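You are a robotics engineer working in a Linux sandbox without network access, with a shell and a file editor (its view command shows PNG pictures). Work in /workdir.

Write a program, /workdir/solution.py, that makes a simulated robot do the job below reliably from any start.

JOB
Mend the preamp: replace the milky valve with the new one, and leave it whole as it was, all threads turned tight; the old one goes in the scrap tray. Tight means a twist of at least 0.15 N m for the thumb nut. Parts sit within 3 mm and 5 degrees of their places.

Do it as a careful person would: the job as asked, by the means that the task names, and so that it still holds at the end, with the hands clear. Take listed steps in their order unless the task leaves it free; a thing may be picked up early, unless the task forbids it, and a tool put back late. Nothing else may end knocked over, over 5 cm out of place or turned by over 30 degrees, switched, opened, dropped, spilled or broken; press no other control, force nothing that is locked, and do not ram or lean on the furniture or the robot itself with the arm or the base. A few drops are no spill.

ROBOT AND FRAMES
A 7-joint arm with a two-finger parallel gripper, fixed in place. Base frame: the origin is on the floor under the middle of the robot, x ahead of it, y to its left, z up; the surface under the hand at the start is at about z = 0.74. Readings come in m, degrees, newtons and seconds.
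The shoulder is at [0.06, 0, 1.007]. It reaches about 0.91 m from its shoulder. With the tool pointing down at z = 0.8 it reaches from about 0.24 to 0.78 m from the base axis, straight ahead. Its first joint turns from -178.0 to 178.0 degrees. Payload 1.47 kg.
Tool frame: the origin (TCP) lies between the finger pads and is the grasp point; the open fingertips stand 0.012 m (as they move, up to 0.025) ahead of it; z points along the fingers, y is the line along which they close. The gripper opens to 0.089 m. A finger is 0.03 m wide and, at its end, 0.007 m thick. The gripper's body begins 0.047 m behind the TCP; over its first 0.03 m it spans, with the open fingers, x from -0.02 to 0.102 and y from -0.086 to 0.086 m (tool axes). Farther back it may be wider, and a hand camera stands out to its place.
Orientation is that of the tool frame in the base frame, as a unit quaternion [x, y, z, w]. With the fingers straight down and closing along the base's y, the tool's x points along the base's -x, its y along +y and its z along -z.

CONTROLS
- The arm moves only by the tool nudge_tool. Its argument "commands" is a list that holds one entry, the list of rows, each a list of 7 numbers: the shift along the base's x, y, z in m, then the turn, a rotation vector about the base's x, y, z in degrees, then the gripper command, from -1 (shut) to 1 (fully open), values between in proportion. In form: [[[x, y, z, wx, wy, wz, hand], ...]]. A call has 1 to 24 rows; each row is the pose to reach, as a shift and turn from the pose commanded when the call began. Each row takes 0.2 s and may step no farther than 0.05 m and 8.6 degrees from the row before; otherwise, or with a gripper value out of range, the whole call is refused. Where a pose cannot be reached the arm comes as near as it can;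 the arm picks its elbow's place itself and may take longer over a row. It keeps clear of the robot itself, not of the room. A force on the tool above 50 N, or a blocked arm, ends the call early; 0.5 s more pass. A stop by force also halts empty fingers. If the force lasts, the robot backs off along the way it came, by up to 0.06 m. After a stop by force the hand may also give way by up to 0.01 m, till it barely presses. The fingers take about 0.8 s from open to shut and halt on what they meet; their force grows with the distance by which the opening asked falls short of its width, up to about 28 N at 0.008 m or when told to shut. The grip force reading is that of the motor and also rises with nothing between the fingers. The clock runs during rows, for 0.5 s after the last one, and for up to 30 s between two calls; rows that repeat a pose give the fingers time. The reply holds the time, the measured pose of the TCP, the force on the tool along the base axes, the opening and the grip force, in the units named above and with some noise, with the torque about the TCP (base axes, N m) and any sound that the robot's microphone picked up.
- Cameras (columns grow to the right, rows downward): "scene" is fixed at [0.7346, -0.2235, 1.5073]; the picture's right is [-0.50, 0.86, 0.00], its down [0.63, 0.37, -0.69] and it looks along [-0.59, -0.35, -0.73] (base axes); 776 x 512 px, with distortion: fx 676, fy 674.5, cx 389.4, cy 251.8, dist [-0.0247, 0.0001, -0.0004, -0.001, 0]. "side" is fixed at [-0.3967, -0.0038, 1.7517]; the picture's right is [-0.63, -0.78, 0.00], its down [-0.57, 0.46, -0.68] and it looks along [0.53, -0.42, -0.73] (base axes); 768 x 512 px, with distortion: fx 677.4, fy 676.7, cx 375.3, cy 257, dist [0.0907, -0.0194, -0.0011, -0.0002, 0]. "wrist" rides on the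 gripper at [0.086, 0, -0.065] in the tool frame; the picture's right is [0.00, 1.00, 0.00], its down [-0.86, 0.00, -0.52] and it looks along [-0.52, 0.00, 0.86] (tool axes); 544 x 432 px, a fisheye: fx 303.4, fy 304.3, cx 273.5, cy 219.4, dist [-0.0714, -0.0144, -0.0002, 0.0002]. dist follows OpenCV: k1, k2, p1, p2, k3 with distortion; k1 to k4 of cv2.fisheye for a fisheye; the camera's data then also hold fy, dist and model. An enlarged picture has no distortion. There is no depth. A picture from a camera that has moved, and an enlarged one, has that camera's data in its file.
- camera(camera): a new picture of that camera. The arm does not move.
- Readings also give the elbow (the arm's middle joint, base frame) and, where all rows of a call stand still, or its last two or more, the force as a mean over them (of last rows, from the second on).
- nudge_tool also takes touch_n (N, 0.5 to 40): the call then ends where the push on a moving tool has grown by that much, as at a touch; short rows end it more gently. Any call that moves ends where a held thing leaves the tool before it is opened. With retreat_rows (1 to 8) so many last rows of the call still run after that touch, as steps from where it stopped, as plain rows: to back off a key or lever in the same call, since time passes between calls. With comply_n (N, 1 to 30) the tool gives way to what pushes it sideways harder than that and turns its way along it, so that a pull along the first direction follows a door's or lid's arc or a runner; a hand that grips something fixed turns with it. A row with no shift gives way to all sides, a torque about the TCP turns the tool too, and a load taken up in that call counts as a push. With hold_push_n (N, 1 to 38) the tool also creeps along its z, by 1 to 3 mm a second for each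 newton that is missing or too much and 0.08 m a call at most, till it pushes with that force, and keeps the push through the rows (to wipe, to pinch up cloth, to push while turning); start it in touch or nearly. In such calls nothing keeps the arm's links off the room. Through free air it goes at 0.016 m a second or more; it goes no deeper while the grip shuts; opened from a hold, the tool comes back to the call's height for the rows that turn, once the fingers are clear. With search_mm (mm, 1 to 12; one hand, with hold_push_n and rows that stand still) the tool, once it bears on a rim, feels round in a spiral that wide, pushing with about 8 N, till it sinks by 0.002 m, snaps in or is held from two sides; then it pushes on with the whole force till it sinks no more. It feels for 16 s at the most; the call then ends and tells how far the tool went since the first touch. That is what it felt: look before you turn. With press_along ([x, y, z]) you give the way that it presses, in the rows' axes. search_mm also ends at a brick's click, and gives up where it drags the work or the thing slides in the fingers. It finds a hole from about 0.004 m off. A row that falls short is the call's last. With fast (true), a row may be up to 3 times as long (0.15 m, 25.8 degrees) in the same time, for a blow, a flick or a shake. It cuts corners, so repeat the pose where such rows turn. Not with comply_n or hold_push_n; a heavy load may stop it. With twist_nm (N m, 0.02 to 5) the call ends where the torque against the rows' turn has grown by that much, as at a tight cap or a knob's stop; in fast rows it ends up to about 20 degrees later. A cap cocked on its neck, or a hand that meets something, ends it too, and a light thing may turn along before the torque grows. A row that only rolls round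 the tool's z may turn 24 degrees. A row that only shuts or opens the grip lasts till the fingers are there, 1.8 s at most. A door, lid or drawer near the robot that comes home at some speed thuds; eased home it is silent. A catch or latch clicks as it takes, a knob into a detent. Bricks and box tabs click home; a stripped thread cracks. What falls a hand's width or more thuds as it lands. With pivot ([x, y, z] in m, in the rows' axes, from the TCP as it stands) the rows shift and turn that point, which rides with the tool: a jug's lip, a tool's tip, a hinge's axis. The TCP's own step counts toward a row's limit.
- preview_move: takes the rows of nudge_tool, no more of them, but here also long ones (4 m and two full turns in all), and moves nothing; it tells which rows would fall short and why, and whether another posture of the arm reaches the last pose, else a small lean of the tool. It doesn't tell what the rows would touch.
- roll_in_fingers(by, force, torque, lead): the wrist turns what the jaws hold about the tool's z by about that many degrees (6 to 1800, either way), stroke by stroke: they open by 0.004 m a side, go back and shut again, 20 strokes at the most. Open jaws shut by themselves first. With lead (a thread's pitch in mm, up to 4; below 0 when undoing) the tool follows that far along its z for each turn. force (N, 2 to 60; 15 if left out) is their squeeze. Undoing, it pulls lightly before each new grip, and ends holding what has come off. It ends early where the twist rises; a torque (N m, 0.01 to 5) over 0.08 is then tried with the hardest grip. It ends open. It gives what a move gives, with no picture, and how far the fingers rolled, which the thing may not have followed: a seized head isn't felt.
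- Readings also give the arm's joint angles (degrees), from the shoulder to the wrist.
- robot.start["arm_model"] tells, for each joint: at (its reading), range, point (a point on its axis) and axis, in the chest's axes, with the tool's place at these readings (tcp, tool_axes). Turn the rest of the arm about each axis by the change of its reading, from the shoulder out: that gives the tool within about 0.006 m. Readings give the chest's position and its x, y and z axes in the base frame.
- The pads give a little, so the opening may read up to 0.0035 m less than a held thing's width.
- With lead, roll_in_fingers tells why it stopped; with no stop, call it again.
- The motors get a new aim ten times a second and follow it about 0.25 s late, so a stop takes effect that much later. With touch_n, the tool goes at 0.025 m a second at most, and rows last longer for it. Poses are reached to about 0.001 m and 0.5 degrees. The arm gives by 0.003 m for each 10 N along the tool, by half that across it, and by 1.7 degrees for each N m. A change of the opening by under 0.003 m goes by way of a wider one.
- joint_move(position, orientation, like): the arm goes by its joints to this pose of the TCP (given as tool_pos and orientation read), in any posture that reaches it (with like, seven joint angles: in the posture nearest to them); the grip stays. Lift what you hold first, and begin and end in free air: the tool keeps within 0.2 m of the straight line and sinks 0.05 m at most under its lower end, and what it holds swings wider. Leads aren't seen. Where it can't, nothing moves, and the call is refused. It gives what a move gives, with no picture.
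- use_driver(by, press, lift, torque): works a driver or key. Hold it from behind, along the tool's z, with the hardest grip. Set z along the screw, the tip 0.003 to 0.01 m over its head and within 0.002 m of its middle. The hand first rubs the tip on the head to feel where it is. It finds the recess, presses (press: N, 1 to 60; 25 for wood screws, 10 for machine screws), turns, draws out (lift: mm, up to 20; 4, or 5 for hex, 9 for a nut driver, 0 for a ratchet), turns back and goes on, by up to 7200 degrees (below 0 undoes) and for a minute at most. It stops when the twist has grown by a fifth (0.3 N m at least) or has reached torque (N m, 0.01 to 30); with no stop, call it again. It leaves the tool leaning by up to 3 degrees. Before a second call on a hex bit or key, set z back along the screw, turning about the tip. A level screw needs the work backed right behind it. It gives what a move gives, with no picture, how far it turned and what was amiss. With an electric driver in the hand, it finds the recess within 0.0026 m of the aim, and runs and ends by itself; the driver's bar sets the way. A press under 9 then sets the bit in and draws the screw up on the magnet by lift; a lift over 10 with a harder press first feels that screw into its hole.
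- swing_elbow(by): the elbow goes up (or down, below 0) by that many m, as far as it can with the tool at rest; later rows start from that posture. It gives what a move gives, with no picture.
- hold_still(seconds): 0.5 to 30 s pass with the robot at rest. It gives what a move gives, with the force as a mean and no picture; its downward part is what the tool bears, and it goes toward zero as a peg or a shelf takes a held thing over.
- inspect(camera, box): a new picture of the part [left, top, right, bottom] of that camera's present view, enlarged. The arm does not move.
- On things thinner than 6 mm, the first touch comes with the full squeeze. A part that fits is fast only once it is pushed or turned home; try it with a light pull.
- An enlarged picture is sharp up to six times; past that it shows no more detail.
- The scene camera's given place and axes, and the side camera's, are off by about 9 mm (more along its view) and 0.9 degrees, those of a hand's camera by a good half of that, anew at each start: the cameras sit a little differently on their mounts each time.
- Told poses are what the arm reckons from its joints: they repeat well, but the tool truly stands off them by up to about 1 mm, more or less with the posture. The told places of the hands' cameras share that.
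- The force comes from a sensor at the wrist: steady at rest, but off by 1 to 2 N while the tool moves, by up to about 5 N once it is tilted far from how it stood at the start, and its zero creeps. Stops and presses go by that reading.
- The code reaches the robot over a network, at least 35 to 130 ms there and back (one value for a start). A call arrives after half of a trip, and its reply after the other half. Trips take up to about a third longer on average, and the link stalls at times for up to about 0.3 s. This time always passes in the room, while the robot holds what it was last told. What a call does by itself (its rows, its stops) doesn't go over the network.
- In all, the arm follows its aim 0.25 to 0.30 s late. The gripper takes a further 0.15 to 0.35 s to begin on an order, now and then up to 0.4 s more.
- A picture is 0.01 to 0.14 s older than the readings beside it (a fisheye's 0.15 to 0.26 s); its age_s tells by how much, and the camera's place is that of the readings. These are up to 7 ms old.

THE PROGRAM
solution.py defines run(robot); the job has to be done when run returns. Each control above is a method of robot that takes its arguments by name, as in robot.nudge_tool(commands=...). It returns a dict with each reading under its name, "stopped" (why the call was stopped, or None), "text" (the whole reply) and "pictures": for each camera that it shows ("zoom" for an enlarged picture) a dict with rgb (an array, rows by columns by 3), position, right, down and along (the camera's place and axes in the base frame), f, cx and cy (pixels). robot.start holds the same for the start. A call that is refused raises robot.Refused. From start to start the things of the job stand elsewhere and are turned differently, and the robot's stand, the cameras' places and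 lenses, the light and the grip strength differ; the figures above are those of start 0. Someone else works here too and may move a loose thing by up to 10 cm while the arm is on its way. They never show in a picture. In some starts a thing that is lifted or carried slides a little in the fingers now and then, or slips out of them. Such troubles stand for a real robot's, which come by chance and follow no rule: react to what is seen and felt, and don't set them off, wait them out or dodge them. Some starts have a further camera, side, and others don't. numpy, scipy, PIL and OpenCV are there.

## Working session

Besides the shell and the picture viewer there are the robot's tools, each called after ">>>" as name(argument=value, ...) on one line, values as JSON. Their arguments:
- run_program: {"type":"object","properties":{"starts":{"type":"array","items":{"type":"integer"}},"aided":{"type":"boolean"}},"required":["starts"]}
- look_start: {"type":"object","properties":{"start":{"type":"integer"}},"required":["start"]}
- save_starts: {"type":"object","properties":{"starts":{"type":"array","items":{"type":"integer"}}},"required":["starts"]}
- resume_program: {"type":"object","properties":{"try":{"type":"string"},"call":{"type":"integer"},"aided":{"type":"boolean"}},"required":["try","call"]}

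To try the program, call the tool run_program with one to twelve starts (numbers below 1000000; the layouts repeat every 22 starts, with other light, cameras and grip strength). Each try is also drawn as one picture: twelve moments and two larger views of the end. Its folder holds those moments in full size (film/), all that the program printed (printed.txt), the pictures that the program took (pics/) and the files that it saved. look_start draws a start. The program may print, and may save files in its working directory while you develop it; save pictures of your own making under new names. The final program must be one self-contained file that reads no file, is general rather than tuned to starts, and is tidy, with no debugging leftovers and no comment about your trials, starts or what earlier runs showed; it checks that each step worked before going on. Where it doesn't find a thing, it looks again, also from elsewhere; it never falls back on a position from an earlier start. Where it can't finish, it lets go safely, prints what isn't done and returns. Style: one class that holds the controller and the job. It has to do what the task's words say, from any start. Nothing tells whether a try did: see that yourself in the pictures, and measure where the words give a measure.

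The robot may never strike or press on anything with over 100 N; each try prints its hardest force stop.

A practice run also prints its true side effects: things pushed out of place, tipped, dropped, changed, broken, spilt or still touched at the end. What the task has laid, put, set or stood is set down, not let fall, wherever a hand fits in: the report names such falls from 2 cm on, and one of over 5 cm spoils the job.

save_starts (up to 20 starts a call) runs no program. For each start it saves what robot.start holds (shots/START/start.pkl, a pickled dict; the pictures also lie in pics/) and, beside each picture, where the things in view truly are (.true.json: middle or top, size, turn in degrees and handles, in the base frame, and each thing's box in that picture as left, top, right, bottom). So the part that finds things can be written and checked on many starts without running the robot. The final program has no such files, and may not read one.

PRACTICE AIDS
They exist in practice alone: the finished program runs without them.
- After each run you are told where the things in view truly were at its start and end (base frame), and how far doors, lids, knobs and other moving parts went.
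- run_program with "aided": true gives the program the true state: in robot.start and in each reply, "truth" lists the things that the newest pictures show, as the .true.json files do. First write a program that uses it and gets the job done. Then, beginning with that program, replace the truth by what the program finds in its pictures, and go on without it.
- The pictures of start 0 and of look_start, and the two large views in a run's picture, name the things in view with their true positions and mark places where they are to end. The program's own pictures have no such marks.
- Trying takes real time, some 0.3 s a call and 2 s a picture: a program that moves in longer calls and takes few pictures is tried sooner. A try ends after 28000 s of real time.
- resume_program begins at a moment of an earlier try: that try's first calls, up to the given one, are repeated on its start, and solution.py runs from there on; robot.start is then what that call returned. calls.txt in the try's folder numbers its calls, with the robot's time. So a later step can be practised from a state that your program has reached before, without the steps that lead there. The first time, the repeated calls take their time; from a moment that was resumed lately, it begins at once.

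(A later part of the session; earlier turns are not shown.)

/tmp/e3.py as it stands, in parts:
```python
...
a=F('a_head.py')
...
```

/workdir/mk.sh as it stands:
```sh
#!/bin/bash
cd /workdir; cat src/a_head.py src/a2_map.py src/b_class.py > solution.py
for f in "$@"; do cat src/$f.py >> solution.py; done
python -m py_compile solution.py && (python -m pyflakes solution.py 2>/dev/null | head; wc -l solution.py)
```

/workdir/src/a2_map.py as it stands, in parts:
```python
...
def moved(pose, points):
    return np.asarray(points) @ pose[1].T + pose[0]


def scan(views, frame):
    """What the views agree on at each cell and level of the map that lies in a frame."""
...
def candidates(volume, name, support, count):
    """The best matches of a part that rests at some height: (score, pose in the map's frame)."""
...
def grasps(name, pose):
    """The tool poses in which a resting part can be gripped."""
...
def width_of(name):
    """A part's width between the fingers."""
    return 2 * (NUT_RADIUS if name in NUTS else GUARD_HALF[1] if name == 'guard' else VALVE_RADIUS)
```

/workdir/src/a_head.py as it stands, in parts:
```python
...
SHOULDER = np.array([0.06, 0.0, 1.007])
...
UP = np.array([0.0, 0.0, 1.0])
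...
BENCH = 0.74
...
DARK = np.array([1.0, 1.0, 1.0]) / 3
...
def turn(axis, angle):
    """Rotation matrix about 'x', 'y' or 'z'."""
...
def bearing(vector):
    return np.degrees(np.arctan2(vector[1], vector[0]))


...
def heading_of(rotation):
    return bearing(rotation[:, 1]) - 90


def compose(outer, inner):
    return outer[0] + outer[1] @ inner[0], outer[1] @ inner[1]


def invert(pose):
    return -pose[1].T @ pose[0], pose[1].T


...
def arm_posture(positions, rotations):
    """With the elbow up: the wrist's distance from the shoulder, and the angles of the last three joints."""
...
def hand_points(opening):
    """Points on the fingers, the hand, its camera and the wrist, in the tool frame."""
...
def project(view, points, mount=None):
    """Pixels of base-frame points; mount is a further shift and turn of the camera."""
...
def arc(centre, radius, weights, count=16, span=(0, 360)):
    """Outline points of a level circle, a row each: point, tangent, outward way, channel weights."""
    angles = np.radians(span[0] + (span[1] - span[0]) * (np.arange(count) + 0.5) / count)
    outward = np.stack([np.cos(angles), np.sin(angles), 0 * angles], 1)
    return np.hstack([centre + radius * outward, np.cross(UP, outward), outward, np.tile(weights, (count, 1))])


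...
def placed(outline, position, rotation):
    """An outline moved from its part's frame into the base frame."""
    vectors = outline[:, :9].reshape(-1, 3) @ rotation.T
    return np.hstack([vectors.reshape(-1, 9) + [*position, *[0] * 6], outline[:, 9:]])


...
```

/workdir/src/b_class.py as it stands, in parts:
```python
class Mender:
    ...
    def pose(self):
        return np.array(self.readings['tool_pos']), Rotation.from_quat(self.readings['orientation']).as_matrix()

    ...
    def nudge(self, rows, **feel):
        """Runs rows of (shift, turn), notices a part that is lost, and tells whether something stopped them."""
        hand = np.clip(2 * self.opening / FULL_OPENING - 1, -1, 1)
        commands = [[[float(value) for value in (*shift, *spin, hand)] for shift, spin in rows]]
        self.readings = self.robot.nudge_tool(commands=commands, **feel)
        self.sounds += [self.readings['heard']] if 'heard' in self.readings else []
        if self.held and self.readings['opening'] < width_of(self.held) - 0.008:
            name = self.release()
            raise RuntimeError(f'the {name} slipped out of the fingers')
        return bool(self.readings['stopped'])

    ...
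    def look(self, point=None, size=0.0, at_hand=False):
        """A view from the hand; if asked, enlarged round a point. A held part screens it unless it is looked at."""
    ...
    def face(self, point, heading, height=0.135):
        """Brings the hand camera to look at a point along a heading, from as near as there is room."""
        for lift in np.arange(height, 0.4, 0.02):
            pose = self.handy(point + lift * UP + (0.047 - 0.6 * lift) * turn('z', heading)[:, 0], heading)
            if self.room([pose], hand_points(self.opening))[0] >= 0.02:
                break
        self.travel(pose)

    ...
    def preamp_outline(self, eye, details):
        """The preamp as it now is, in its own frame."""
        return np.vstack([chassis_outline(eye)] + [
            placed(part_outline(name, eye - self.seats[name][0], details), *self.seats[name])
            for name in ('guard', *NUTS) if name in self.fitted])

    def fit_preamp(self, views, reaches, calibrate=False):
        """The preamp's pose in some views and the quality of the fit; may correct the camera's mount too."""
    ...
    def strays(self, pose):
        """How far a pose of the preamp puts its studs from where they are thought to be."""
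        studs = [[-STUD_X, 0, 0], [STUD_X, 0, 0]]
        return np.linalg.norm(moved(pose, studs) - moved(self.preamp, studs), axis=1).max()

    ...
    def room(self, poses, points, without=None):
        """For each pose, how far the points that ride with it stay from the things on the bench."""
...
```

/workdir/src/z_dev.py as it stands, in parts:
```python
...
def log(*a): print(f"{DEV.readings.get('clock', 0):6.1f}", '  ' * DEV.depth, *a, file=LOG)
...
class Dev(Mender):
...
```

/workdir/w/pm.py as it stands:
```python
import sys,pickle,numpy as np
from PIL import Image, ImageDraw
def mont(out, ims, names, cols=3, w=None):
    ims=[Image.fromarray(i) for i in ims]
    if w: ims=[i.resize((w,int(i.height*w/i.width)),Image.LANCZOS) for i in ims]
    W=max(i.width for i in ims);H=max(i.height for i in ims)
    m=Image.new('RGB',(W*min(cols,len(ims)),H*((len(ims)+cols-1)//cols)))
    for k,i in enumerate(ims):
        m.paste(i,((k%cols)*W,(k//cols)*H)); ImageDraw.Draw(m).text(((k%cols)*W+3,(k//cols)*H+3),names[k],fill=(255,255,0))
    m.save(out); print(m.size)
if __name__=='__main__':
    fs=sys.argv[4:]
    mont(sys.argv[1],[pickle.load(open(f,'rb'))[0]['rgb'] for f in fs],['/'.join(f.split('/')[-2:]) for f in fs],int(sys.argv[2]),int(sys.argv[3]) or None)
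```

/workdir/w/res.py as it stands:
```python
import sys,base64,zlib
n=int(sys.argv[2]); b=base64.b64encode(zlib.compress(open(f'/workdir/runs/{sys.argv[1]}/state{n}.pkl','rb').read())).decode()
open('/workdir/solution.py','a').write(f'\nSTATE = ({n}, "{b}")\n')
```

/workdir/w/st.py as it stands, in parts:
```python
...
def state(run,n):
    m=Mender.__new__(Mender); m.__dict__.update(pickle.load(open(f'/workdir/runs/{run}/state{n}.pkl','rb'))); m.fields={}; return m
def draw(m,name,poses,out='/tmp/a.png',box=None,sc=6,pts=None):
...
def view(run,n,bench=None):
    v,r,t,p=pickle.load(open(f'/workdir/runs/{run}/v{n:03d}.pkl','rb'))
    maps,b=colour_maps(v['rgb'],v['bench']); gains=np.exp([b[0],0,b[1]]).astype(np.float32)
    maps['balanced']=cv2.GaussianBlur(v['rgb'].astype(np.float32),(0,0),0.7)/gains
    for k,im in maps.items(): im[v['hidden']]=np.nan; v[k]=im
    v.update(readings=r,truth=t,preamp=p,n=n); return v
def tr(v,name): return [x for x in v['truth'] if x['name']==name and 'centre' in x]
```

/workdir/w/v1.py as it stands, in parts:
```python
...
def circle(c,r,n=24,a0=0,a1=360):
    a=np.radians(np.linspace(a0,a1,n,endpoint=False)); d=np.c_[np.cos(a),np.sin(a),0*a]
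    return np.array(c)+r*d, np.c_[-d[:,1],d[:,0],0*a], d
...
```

View /tmp/a.png

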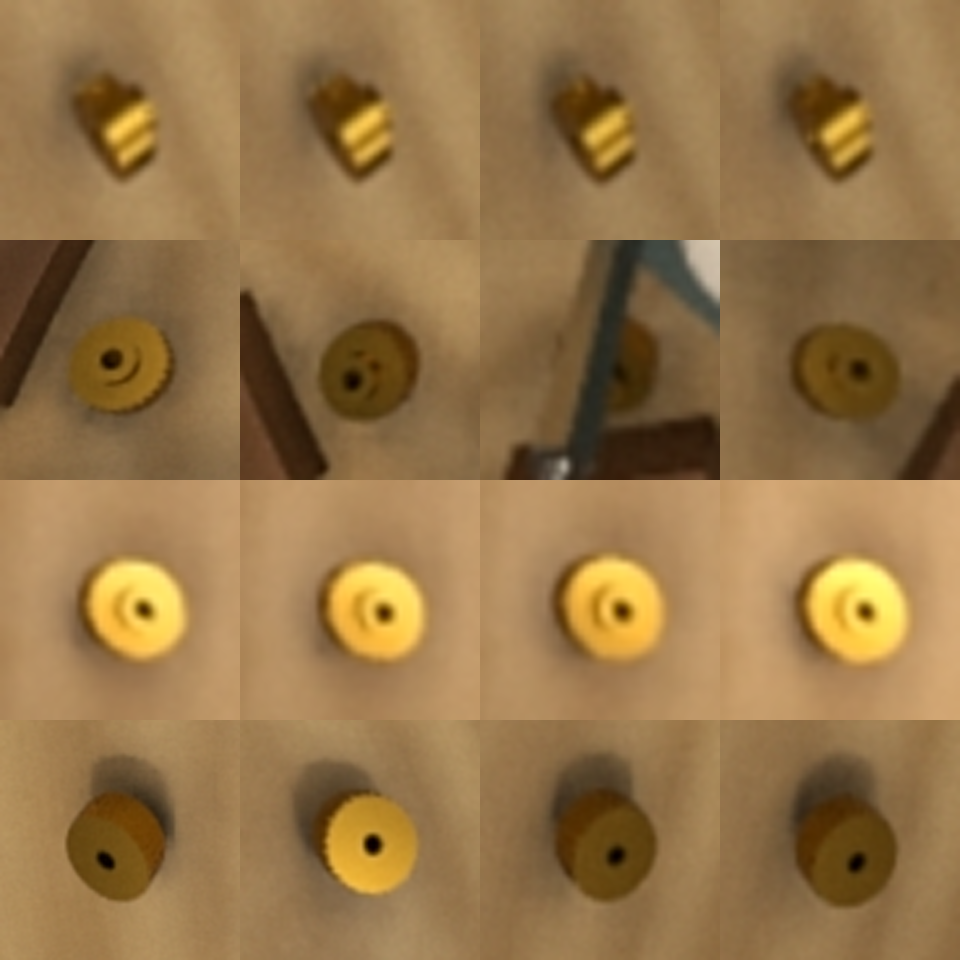

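```bash
cd /workdir && cat > /tmp/a2.py <<'E'
import sys; sys.path.insert(0,'/workdir/w')
from st import *
m=state('023_start52',103); v=view('023_start52',24)
print(m.fitted)
def show(v,pose,m,details=True,sc=2):
    im=cv2.resize(v['rgb'],None,fx=sc,fy=sc,interpolation=cv2.INTER_CUBIC).copy()
    o=placed(m.preamp_outline(moved(invert(pose),v['position']),details),*pose)
    for u in project(v,o[:,:3]): cv2.circle(im,(int(u[0]*sc+sc/2),int(u[1]*sc+sc/2)),1,(255,0,255),-1)
    return im
p,q=m.fit_preamp([v],(0.006, 0.004, 0.003, 0.002, 0.0015)); print(q,m.strays(p),compose(invert(m.preamp),p)[0],bearing(compose(invert(m.preamp),p)[1][:,0]))
p2,q=m.fit_preamp([v],(0.002,0.002, 0.002, 0.0015)); print(q,m.strays(p2))
cv2.imwrite('/tmp/a.png',np.hstack([show(v,m.preamp,m)[100:800,150:950],show(v,p,m)[100:800,150:950]])[...,::-1])
E
python /tmp/a2.py
```

```text
{'old valve', 'right nut', 'good valve', 'guard'}
0.7686862484140496 0.004272365866272311 [-0.0007 -0.0022  0.    ] 1.6849870825259081
0.8827374730062812 0.000814098821325889
```

View /tmp/a.png

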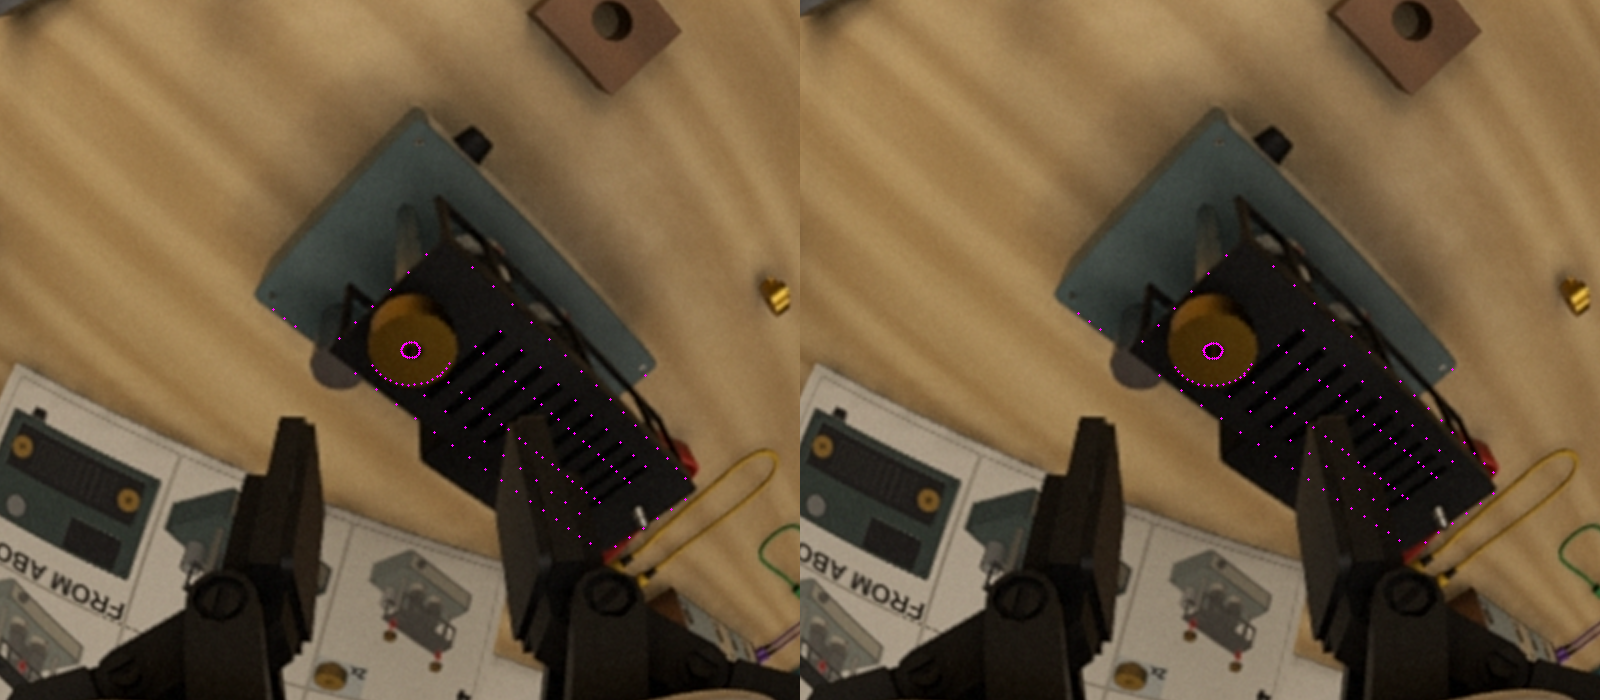

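```bash
cd /workdir && grep -nE '== |chart' runs/023_start47/log.txt | head -14 | cut -c1-120; cat > /tmp/a3.py <<'E'
import sys; sys.path.insert(0,'/workdir/w')
from st import *
run='023_start47'
import re
n=int(re.findall(r'view (\d+)',[l for l in open(f'runs/{run}/log.txt') if 'SETBACK' in l][0])[0])
V=[view(run,k) for k in range(n+1,n+10)]
P=V[0]['preamp']; T={tuple(t['centre']):t for v in V for t in tr(v,'thumb nut')}
for c,t in T.items():
    c=np.array(c); print(moved(invert(P),c),t['tilt'])
    for v in V:
        u=project(v,c+.004*UP); 
        if 0<u[0]<543 and 0<u[1]<431:
            px=v['rgb'][int(u[1]),int(u[0])]; l=np.log(px+4.); print('  ',v['n'],px,np.round([l[0]-l[1]-v['bench'][0],l[2]-l[1]-v['bench'][1]],2),v['brass'][int(u[1]),int(u[0])],v['light'][int(u[1]),int(u[0])])
vol=scan(V,P)
for s,p in candidates(vol,'left nut',BENCH,12): print(round(s,2),p[0])
E
python /tmp/a3.py
```

```text
1:   0.0  == recover call 0
5:  48.3  chart tray at (-192.0,32.0,754.0) lean 0.0 err (0.4,2.0,-0.0) tilt 0 yaw 2
6:  48.3  chart new valve at (92.0,-92.0,782.5) lean 0.0 err (1.8,-5.9,0.5) tilt 0 yaw -169
8:  48.3  == take_off_nut left nut call 32
33: 149.1  == take_off_nut right nut call 84
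55: 246.8  == recover call 131
58: 280.6  chart tray at (-192.0,32.0,754.0) lean 0.0
59: 280.6  chart new valve at (92.0,-92.0,782.5) lean 0.0 err (1.8,-5.9,0.5) tilt 0 yaw -169
60: 280.6  chart left nut at (-336.0,116.0,748.0) lean 0.0 err (290.6,-42.7,-0.0) tilt 0 yaw -75
61: 280.6  chart right nut at (-292.0,116.0,748.0) lean 0.0 err (259.5,-73.8,-0.0) tilt 0 yaw -75
63: 280.6  == take_off_guard call 154
74: 313.7  == find_milky_valve call 175
76: 331.6  == scrap_old_valve call 182
86: 357.4  == recover call 200
[-0.1605 -0.1195  0.748 ] 0
   17 [178 151  58] [-0.06 -0.5 ] 0.63756466 0.09064102
   20 [160 115  34] [ 0.1  -0.73] 1.0 -0.4483242
   21 [29 23 14] [-0.02  0.01] nan nan
   22 [92 64 16] [ 0.13 -0.81] 1.0 -0.8963504
   23 [72 41  0] [ 0.31 -2.01] 1.0 -1.0221133
   24 [240 214  88] [-0.1  -0.45] 1.0 0.16520882
   25 [152 110  36] [ 0.1  -0.63] 1.0 -0.48902607
[0.147  0.0539 0.748 ] 180
   17 [18 17 15] [-0.17  0.32] 0.0 -1.8040092
   18 [95 69 27] [ 0.09 -0.44] 1.0 -0.928643
   19 [87 60 15] [ 0.13 -0.8 ] 1.0 -0.9633932
   20 [85 47  0] [ 0.34 -2.13] 1.0 -0.813066
   21 [149 124  32] [-0.04 -0.85] 1.0 0.0020804405
   22 [50 30  1] [ 0.25 -1.5 ] 1.0 -1.6076281
   24 [62 37  0] [ 0.26 -1.91] 1.0 -1.3630931
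   25 [87 60 16] [ 0.13 -0.75] 1.0 -1.0765734
0.88 [-0.336  0.116  0.756]
0.73 [-0.292  0.116  0.756]
0.51 [-0.16  -0.12   0.756]
0.42 [0.144 0.056 0.756]
0.26 [-0.332  0.096  0.756]
0.23 [-0.296  0.136  0.756]
0.21 [-0.332  0.136  0.756]
0.16 [-0.288  0.096  0.756]
0.08 [-0.3   -0.068  0.756]
0.07 [0.164 0.052 0.756]
0.06 [-0.336  0.064  0.756]
0.04 [-0.18  -0.116  0.756]
```

```bash
cd /workdir && cat >> /tmp/a3.py <<'E'
ims=[]
for c in ([-.314,.116,.75],[-0.1605,-0.1195,0.748],[0.147,0.0539,0.748]):
    c=moved(P,c); row=[];row2=[]
    for v in V:
        u=project(v,c); s=v['f']/np.linalg.norm(v['position']-c); h=int(.045*s)
        if h<u[0]<544-h and h<u[1]<432-h and len(row)<7:
            sl=np.s_[int(u[1])-h:int(u[1])+h,int(u[0])-h:int(u[0])+h]
            row.append(cv2.resize(v['rgb'][sl],(160,160),interpolation=cv2.INTER_CUBIC))
            row2.append(cv2.resize((np.nan_to_num(np.dstack([v['brass'][sl],v['wood'][sl]*.6,v['dark'][sl]]))*255).astype(np.uint8),(160,160),interpolation=cv2.INTER_NEAREST))
    for r in (row,row2): ims.append(np.hstack(r+[np.zeros((160,160,3),np.uint8)]*(7-len(r))))
cv2.imwrite('/tmp/a.png',np.vstack(ims)[...,::-1])
E
python /tmp/a3.py >/dev/null
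```

```text
(no output)
```

View /tmp/a.png

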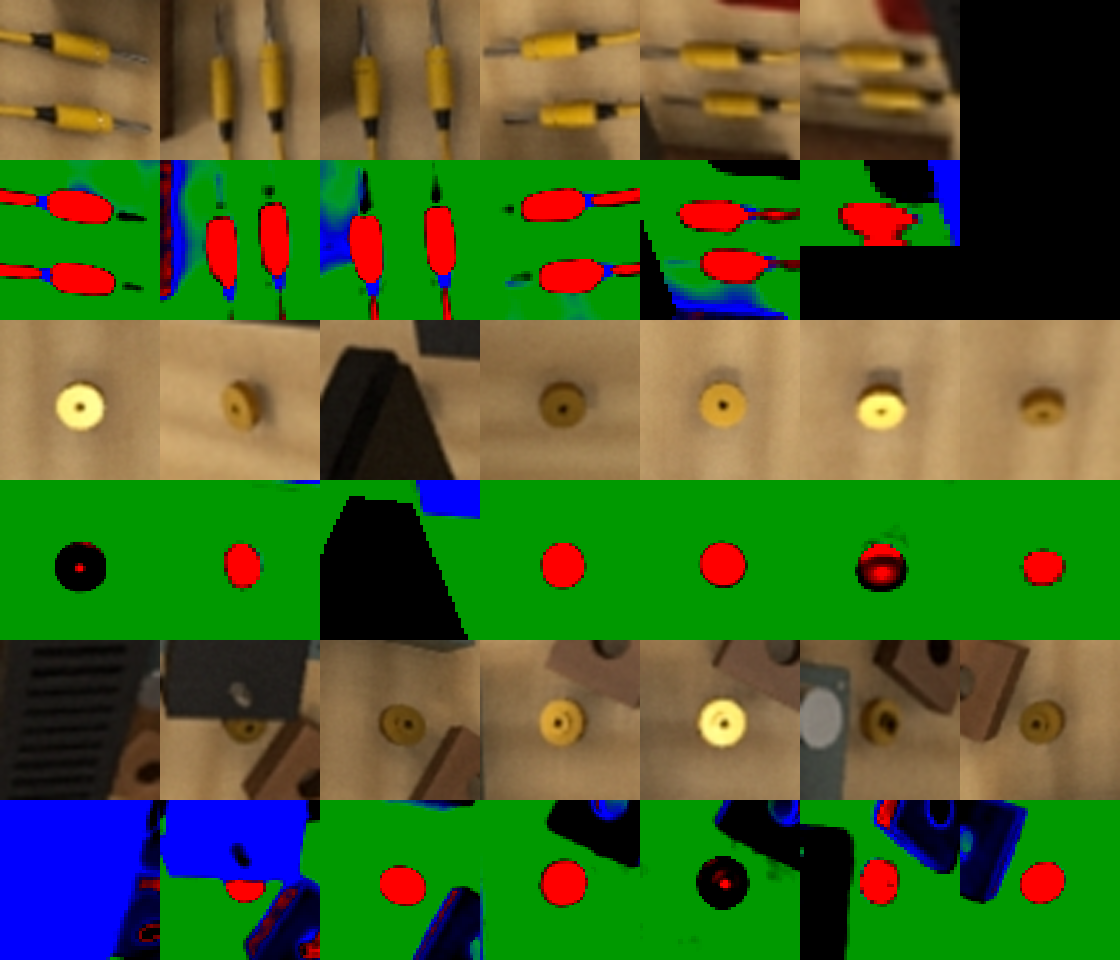

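```bash
cd /workdir && grep -E 'chart old|SETBACK|located old|grasp old|passed its|fit_preamp.*stray [0-9]{2}' runs/023_start49/log.txt | sed 's/RuntimeError//' | cut -c1-140 | tail -14; echo; sed -n '/386.8/,$p' runs/023_start54/log.txt | grep -vE 'twist|chart (tray|left|right|guard)|preamp at' | sed 's/RuntimeError//' | cut -c1-190 | head -34;  echo; sed -n '/513.8/,$p' runs/023_start55/log.txt | grep -E 'chart|SETBACK|==' | sed 's/RuntimeError//' | cut -c1-120 | head -28; ls runs/023_start55/state*
```

```text
 539.6  SETBACK ('the old valve is not where it was thought to be') ['scrap_old_valve', 'examine', 'locate', 'locate', 'require'] call 315 v
 571.3  chart old valve at (172.0,160.0,782.5) lean 0.0 err (-160.0,-156.9,-58.5) tilt 0 yaw 82
 590.6  SETBACK ('the old valve is not where it was thought to be') ['scrap_old_valve', 'examine', 'locate', 'locate', 'require'] call 347 v
 622.2  chart old valve at (86.2,168.6,754.5) lean 91.5 err (-74.2,-165.8,-86.5) tilt 0 yaw 92
 641.7  SETBACK ('the old valve is not where it was thought to be') ['scrap_old_valve', 'examine', 'locate', 'locate', 'require'] call 380 v
 673.5  chart old valve at (322.5,36.1,754.5) lean 91.5 err (-310.0,-32.3,-86.5) tilt 0 yaw -168
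 687.0  ! 408 {} z 0.9417 F [0.1, 0.2, 3.6] stops so far: 1, the hardest at 60 N | stopped in row 4: the force on the tool passed its limit 
 688.4  SETBACK ('the arm met something') ['scrap_old_valve', 'examine', 'face', '_travel', 'travel', 'move', 'follow', 'require'] call 408 
 723.8  chart old valve at (314.5,36.1,754.5) lean 91.5 err (-302.0,-32.3,-86.5) tilt 0 yaw -168
 737.2  ! 437 {} z 0.9422 F [0.2, 0.5, 3.7] stops so far: 2, the hardest at 60 N | stopped in row 4: the force on the tool passed its limit 
 738.7  SETBACK ('the arm met something') ['scrap_old_valve', 'examine', 'face', '_travel', 'travel', 'move', 'follow', 'require'] call 437 
 774.7  chart old valve at (321.2,35.2,754.5) lean 91.5 err (-308.7,-31.4,-86.5) tilt 0 yaw -158
 787.9  ! 466 {} z 0.9414 F [-0.1, -0.1, 3.9] stops so far: 3, the hardest at 60 N | stopped in row 4: the force on the tool passed its limi
 789.3  SETBACK ('the arm met something') ['scrap_old_valve', 'examine', 'face', '_travel', 'travel', 'move', 'follow', 'require'] call 466 

 386.8  fit_preamp v40 q0.66 stray 0.8
 386.8  DROP old valve from (-11.0,14.0,902.1) -> (-13.7,142.8,756.0) tilt 92
 386.8  chart new valve at (36.0,184.0,782.5) lean 0.0 err (4.1,-3.3,0.5) tilt 0 yaw 51
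 386.8  chart old valve at (28.7,167.5,754.5) lean 91.5 err (-12.4,-47.4,-1.5) tilt 92 yaw -122
 386.8  == scrap_old_valve call 221
 395.2  fit tray v41 q0.81 moved (2.1,-1.2,0.3)
 395.2  located tray at (-212.6,42.3,754.3) lean 0.0 err (2.1,0.8,0.3) tilt 0 yaw 0
 401.9  fit old valve v43 q0.54 moved (4.6,8.6,0.6)
 401.9  fit old valve v43 q0.16 moved (-7.6,1.3,0.0)
 401.9  located old valve at (22.8,162.0,755.1) lean 91.5 err (-12.1,-39.4,-0.9) tilt 92 yaw -116
 401.9  grasp old valve h -124 lean 20 room 4 arm [ 0.62 20.12 46.5  59.23]
 407.1  fit old valve v44 q0.39 moved (0.3,0.5,-0.0)
 407.1  fit old valve v44 q0.43 moved (12.4,3.2,0.0)
 407.1  located old valve at (13.0,155.9,755.1) lean 91.5 err (-9.5,-28.1,-0.9) tilt 92 yaw 53
 413.1  fit old valve v45 q0.00 moved (0.0,0.0,0.0)
 413.1  fit old valve v45 q0.00 moved (0.0,0.0,0.0)
 413.1  SETBACK ('the old valve is not where it was thought to be') ['scrap_old_valve', 'pick_up', 'locate', 'locate', 'require'] call 236 view 45
 413.1  == recover call 236
 444.2  fit_preamp v54 q0.68 stray 13.3
 444.2  fit_preamp v54 q0.14 stray 11.7
 444.2  SETBACK ('the preamp cannot be made out') ['recover', 'survey', 'study_preamp', 'require'] call 258 view 54
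 444.2  == recover call 258
 474.6  fit_preamp v63 q0.12 stray 2.0
 474.6  fit_preamp v63 q0.78 stray 5.7
 488.0  fit_preamp v67 q0.60 stray 0.7
 488.0  chart new valve at (-37.8,184.6,754.5) lean 91.5 err (3.8,0.7,-1.5) tilt 92 yaw 8
 488.0  chart old valve at (-9.5,172.1,754.5) lean 91.5 err (-2.1,-32.4,-1.5) tilt 92 yaw -68
 488.0  == scrap_old_valve call 289
 498.9  fit tray v68 q0.81 moved (0.8,-3.1,0.9)
 498.9  located tray at (-218.7,26.9,754.9) lean 0.0 err (1.6,1.2,0.9) tilt 0 yaw 0
 506.2  fit old valve v70 q0.38 moved (0.9,-1.6,-0.3)
 506.2  fit old valve v70 q0.33 moved (3.9,3.4,-0.1)
 506.2  SETBACK ('the old valve is not where it was thought to be') ['scrap_old_valve', 'examine', 'locate', 'locate', 'require'] call 299 view 70
 506.2  == recover call 299

 513.8  chart tray at (-176.0,-60.0,754.0) lean 0.0
 513.8  chart left nut at (-20.0,-160.0,748.0) lean 0.0 err (-0.5,0.7,-0.0) tilt 0 yaw -71
 513.8  chart right nut at (-64.0,-116.0,748.0) lean 0.0 err (-0.3,3.7,-4.0) tilt 90 yaw 30
 513.8  chart guard at (128.0,-188.0,764.5) lean 0.0 err (1.1,-1.3,0.5) tilt 0 yaw -4
 513.8  chart old valve at (-179.4,-62.2,754.5) lean 91.5 err (1.3,6.3,-5.5) tilt 92 yaw 13
 513.8  chart new valve at (-97.2,-64.8,754.5) lean 91.5 err (6.4,-8.9,-1.5) tilt 92 yaw 176
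 513.8  == fit_new_valve call 294
 527.5  SETBACK ('there is no room to grip the new valve') ['fit_new_valve', 'fetch_new_valve', 'choose_grasp', 'choose_
 527.5  == recover call 301
 563.8  chart tray at (-180.0,-64.0,754.0) lean 0.0
 563.8  chart left nut at (-20.0,-160.0,748.0) lean 0.0 err (-0.5,0.7,-0.0) tilt 0 yaw -71
 563.8  chart right nut at (-64.0,-116.0,748.0) lean 0.0 err (-0.3,3.7,-4.0) tilt 90 yaw 30
 563.8  chart guard at (128.0,-188.0,764.5) lean 0.0 err (1.1,-1.3,0.5) tilt 0 yaw -4
 563.8  chart old valve at (-179.4,-62.2,754.5) lean 91.5 err (1.3,6.3,-5.5) tilt 92 yaw 13
 563.8  chart new valve at (-97.2,-60.8,754.5) lean 91.5 err (9.3,-11.7,-1.5) tilt 92 yaw 176
 563.8  == fit_new_valve call 324
 749.3  == refit_guard call 442
 751.9  SETBACK ('there is no room to grip the guard') ['refit_guard', 'pick_up', 'choose_grasp', 'choose_grasp', 'requi
 751.9  == recover call 445
 783.1  chart tray at (-176.0,-60.0,754.0) lean 0.0
 783.1  chart left nut at (-20.0,-160.0,748.0) lean 0.0 err (-0.5,0.7,-0.0) tilt 0 yaw -71
 783.1  chart right nut at (-64.0,-116.0,748.0) lean 0.0 err (-0.3,3.7,-4.0) tilt 90 yaw 30
 783.1  chart guard at (128.0,-188.0,764.5) lean 0.0 err (1.1,-1.3,0.5) tilt 0 yaw -4
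 783.1  chart old valve at (-179.4,-62.2,754.5) lean 91.5 err (1.3,6.3,-5.5) tilt 92 yaw 13
 783.1  == refit_guard call 467
 789.5  SETBACK ('there is no room to grip the guard') ['refit_guard', 'pick_up', 'choose_grasp', 'choose_grasp', 'requi
 789.5  == recover call 470
 824.5  chart tray at (-176.0,-64.0,754.0) lean 0.0
runs/023_start55/state0.pkl
runs/023_start55/state103.pkl
runs/023_start55/state149.pkl
runs/023_start55/state172.pkl
runs/023_start55/state187.pkl
runs/023_start55/state211.pkl
runs/023_start55/state218.pkl
runs/023_start55/state252.pkl
runs/023_start55/state271.pkl
runs/023_start55/state294.pkl
runs/023_start55/state301.pkl
runs/023_start55/state32.pkl
runs/023_start55/state324.pkl
runs/023_start55/state442.pkl
runs/023_start55/state445.pkl
runs/023_start55/state467.pkl
runs/023_start55/state470.pkl
runs/023_start55/state493.pkl
runs/023_start55/state496.pkl
runs/023_start55/state519.pkl
runs/023_start55/state522.pkl
runs/023_start55/state545.pkl
runs/023_start55/state548.pkl
runs/023_start55/state80.pkl
```

```bash
cd /workdir && cat > /tmp/a4.py <<'E'
import sys; sys.path.insert(0,'/workdir/w')
from st import *
m=state('023_start55',467); name='guard'; G=grasps(name,m.loose[name])
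for g in G: print(np.round(arm_posture(*g),3), m.room([g],hand_points(width_of(name)+.02),name))
draw(m,name,G[:1],'/tmp/b.png',box=(-.3,-.36,.4,.2),sc=4)
vs=[view('023_start55',n) for n in (101,102,103,104)]
a=cv2.imread('/tmp/b.png'); print(a.shape)
import re
n=int(re.findall(r'view (\d+)',[l for l in open('runs/023_start55/log.txt') if 'SETBACK' in l][5])[0])
b=view('023_start55',n+3)['rgb'][...,::-1]; b=cv2.resize(b,(int(544*a.shape[0]/432),a.shape[0]))
cv2.imwrite('/tmp/a.png',np.hstack([a,b]))
E
python /tmp/a4.py
```

```text
[  0.357   0.     32.795 -79.964] [0.]
[  0.357   0.     32.795 100.036] [0.]
(560, 700, 3)
```

View /tmp/a.png

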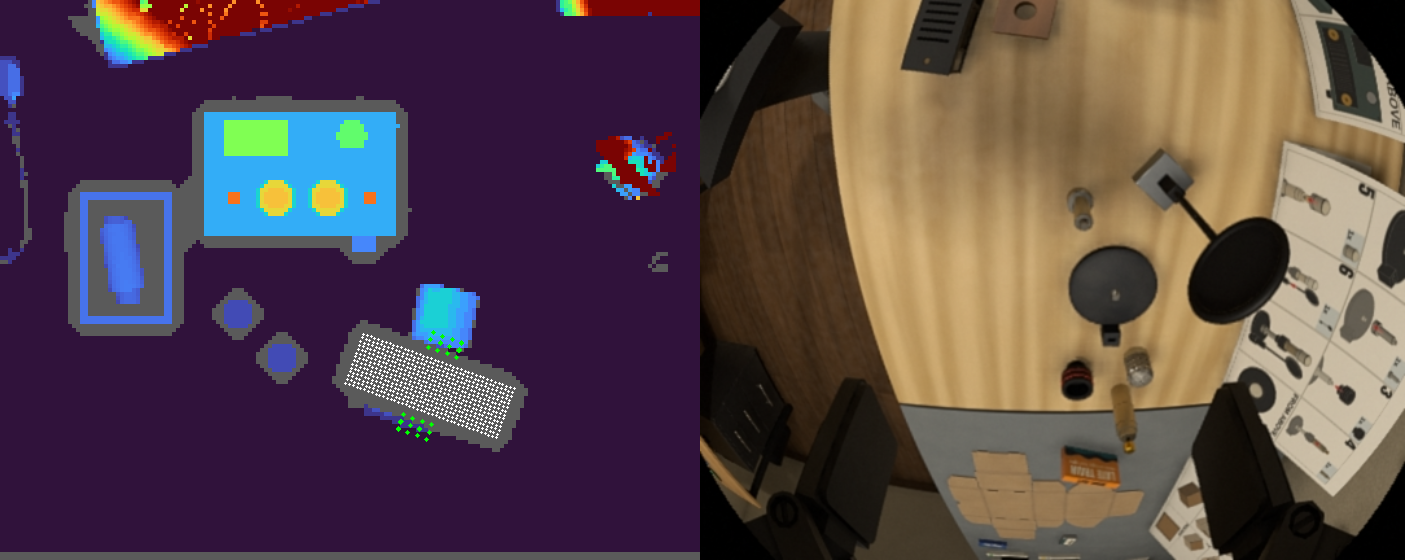

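```bash
cd /workdir && cat > src/x_nut.py <<'E'

def _run(s):
    s.look()
    for k in range(3):
        ts = [t for t in s.robot.truth if t['name'] == 'thumb nut' and t['tilt'] > 45]
        if ts: break
        s.face(moved(s.preamp, [0.2 * (k - .5) * 2, -.13, .75]), heading_of(s.pose[1]), .25); s.look()
    c = np.array(ts[0]['centre']); log(ts[0])
    for roll in (-135, -45, 45, 135):
        s.face(c, 180 + bearing(c - SHOULDER) - roll, 0.09)
        s.look(c, 0.035); log('view', s.shots)
Dev.run = _run
E
./mk.sh z_dev x_nut; python w/res.py 023_start52 103; grep -E '== ' runs/023_start54/log.txt | head -6
```

```text
1708 solution.py
   0.0  == recover call 0
  47.3  == take_off_nut left nut call 32
 149.7  == take_off_nut right nut call 84
 240.8  == recover call 128
 272.7  == take_off_guard call 151
 304.4  == find_milky_valve call 171
```

>>> resume_program(try="023_start52", call=103, aided=true)

```text
start 52: the program ran to its end; ended at 210 s after 13 calls; force stops 0; side effects: none; picture: runs/024_start52/film.png
truly, at the start (base frame, m): valve guard middle [0.556, 0.095, 0.859], turned -90.0 degrees; thumb nut middle [0.556, 0.163, 0.892], turned -90.0 degrees; thumb nut middle [0.556, 0.027, 0.892], turned -90.0 degrees; valve middle [0.556, 0.121, 0.828], turned -90.0 degrees; new valve middle [0.507, -0.129, 0.782], turned -11.0 degrees; milky valve middle [0.556, 0.069, 0.828], turned -90.0 degrees; scrap tray top [0.615, 0.29, 0.744], turned -74.0 degrees; pop shield middle [0.585, -0.23, 0.869], turned -40.0 degrees; stand stem middle [0.495, -0.26, 0.78], turned -90.0 degrees; stand base middle [0.54, -0.378, 0.758], turned -90.0 degrees; shield holder middle [0.585, -0.23, 0.752], turned -40.0 degrees; valve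 holder middle [0.418, 0.033, 0.751], turned -90.0 degrees; preamp gain knob middle [0.513, 0.031, 0.764], turned to -140.0 degrees (shut -140.0, open 140.0)
truly, at the end (base frame, m): valve guard middle [0.556, 0.095, 0.859], turned -90.0 degrees; thumb nut middle [0.429, 0.241, 0.752], turned 82.0 degrees; thumb nut middle [0.556, 0.027, 0.892], turned -90.0 degrees; valve middle [0.556, 0.121, 0.828], turned -90.0 degrees; new valve middle [0.507, -0.129, 0.782], turned -11.0 degrees; milky valve middle [0.556, 0.069, 0.828], turned -90.0 degrees; scrap tray top [0.615, 0.29, 0.744], turned -74.0 degrees; scrap tray middle [0.615, 0.29, 0.754], turned -74.0 degrees; valve preamp middle [0.58, 0.095, 0.817], turned -90.0 degrees; valve holder middle [0.418, 0.033, 0.751], turned -90.0 degrees; preamp gain knob middle [0.513, 0.031, 0.764], turned to -140.0 degrees (shut -140.0, open 140.0); yellow synth lead middle [0.565, 0.401, 0.743]; yellow synth plug middle [0.683, 0.389, 0.747], turned -86.0 degrees; yellow synth plug middle [0.68, 0.431, 0.747], turned -86.0 degrees; green synth lead middle [0.534, 0.59, 0.743]; red power switch middle [0.691, 0.522, 0.856], turned to -14.0 degrees (shut -14.0, open 14.0)
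truly, parts that move: preamp gain knob turns from -140 (shut) to 140 (open) degrees: -140 at the start, -140 to -140 on the way, -140 at the end; red power switch turns from -14 (shut) to 14 (open) degrees: -14 at the start, -14 to -14 on the way, -14 at the end; desktop synth cutoff knob turns from -140 (shut) to 140 (open) degrees: 75 at the start, 75 to 75 on the way, 75 at the end; desktop synth volume knob turns from -140 (shut) to 140 (open) degrees: -60 at the start, -60 to -60 on the way, -60 at the end
clock 210.2 real 22 looks 28
```

```bash
cd /workdir && ./mk.sh z_dev x_nut; python w/res.py 023_start54 151; cat runs/024_start52/log.txt | cut -c1-300
```

```text
1708 solution.py
 185.8  {'name': 'thumb nut', 'centre': [0.429, 0.241, 0.752], 'size': [0.025, 0.024, 0.016], 'yaw': 82.0, 'tilt': 90, 'foot_top_z': [0.736, 0.767]}
 197.2  view 25
 200.8  view 26
 204.4  view 27
 210.2  view 28
```

>>> resume_program(try="023_start54", call=151, aided=true)

```text
start 54: the program ran to its end; ended at 300 s after 14 calls; force stops 0; side effects: none; picture: runs/025_start54/film.png
truly, at the start (base frame, m): valve guard middle [0.566, -0.291, 0.859], turned -135.0 degrees; thumb nut middle [0.614, -0.243, 0.892], turned -135.0 degrees; thumb nut middle [0.518, -0.339, 0.892], turned -135.0 degrees; valve middle [0.585, -0.272, 0.828], turned -135.0 degrees; new valve middle [0.668, -0.443, 0.782], turned -96.0 degrees; milky valve middle [0.548, -0.309, 0.828], turned -135.0 degrees; scrap tray top [0.745, -0.171, 0.744], turned -133.0 degrees; pop shield middle [0.357, -0.541, 0.869], turned -85.0 degrees; stand stem middle [0.272, -0.499, 0.78], turned -135.0 degrees; valve holder middle [0.431, -0.413, 0.751], turned -118.0 degrees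; preamp gain knob middle [0.491, -0.306, 0.764], turned to -140.0 degrees (shut -140.0, open 140.0)
truly, at the end (base frame, m): valve guard middle [0.566, -0.291, 0.859], turned -135.0 degrees; thumb nut middle [0.608, -0.106, 0.748], turned -75.0 degrees; thumb nut middle [0.309, -0.359, 0.748], turned -153.0 degrees; valve middle [0.585, -0.272, 0.828], turned -135.0 degrees; new valve middle [0.668, -0.443, 0.782], turned -96.0 degrees; milky valve middle [0.548, -0.309, 0.828], turned -135.0 degrees; scrap tray top [0.745, -0.171, 0.744], turned -133.0 degrees; stand stem middle [0.272, -0.499, 0.78], turned -135.0 degrees; valve holder middle [0.431, -0.413, 0.751], turned -118.0 degrees; pop shield middle [0.357, -0.541, 0.869], turned -85.0 degrees; preamp gain knob middle [0.491, -0.306, 0.764], turned to -140.0 degrees (shut -140.0, open 140.0); shield holder middle [0.357, -0.541, 0.752], turned -85.0 degrees; stand base middle [0.22, -0.614, 0.758], turned -135.0 degrees; valve preamp middle [0.583, -0.308, 0.817], turned -135.0 degrees
truly, parts that move: preamp gain knob turns from -140 (shut) to 140 (open) degrees: -140 at the start, -140 to -140 on the way, -140 at the end; red power switch turns from -14 (shut) to 14 (open) degrees: -14 at the start, -14 to -14 on the way, -14 at the end; desktop synth cutoff knob turns from -140 (shut) to 140 (open) degrees: 75 at the start, 75 to 75 on the way, 75 at the end; desktop synth volume knob turns from -140 (shut) to 140 (open) degrees: -60 at the start, -60 to -60 on the way, -60 at the end
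clock 300.1 real 22 looks 30
```

```bash
cd /workdir && cat > /tmp/a5.py <<'E'
import sys,glob; sys.path.insert(0,'/workdir/w')
from st import *
ims=[]
for run,ns in (('024_start52',range(25,29)),('025_start54',range(27,31))):
    row=[]
    for n in ns:
        v=view(run,n); t=[t for t in tr(v,'thumb nut') if t['tilt']>45][0]; c=np.array(t['centre'])
        R=turn('z',t['yaw'])@turn('x',t['tilt'])
        if t['tilt']==90: R=turn('z',t['yaw']+0)@turn('x',90)
        top=c+R[:,2]*.008
        im=v['rgb'].copy()
        for r,z in ((.0121,0),(.0121,-.012),(.0055,-.012),(.0055,-.016)):
            for u in project(v,moved((top,R),arc(z*UP,r,DARK,40)[:,:3])): cv2.circle(im,(int(u[0]),int(u[1])),1,(255,0,255),-1)
        row.append(cv2.resize(im,(390,390)))
    ims.append(np.hstack(row))
cv2.imwrite('/tmp/a.png',np.vstack(ims)[...,::-1]); print(v['rgb'].shape)
E
python /tmp/a5.py
```

```text
(544, 544, 3)
```

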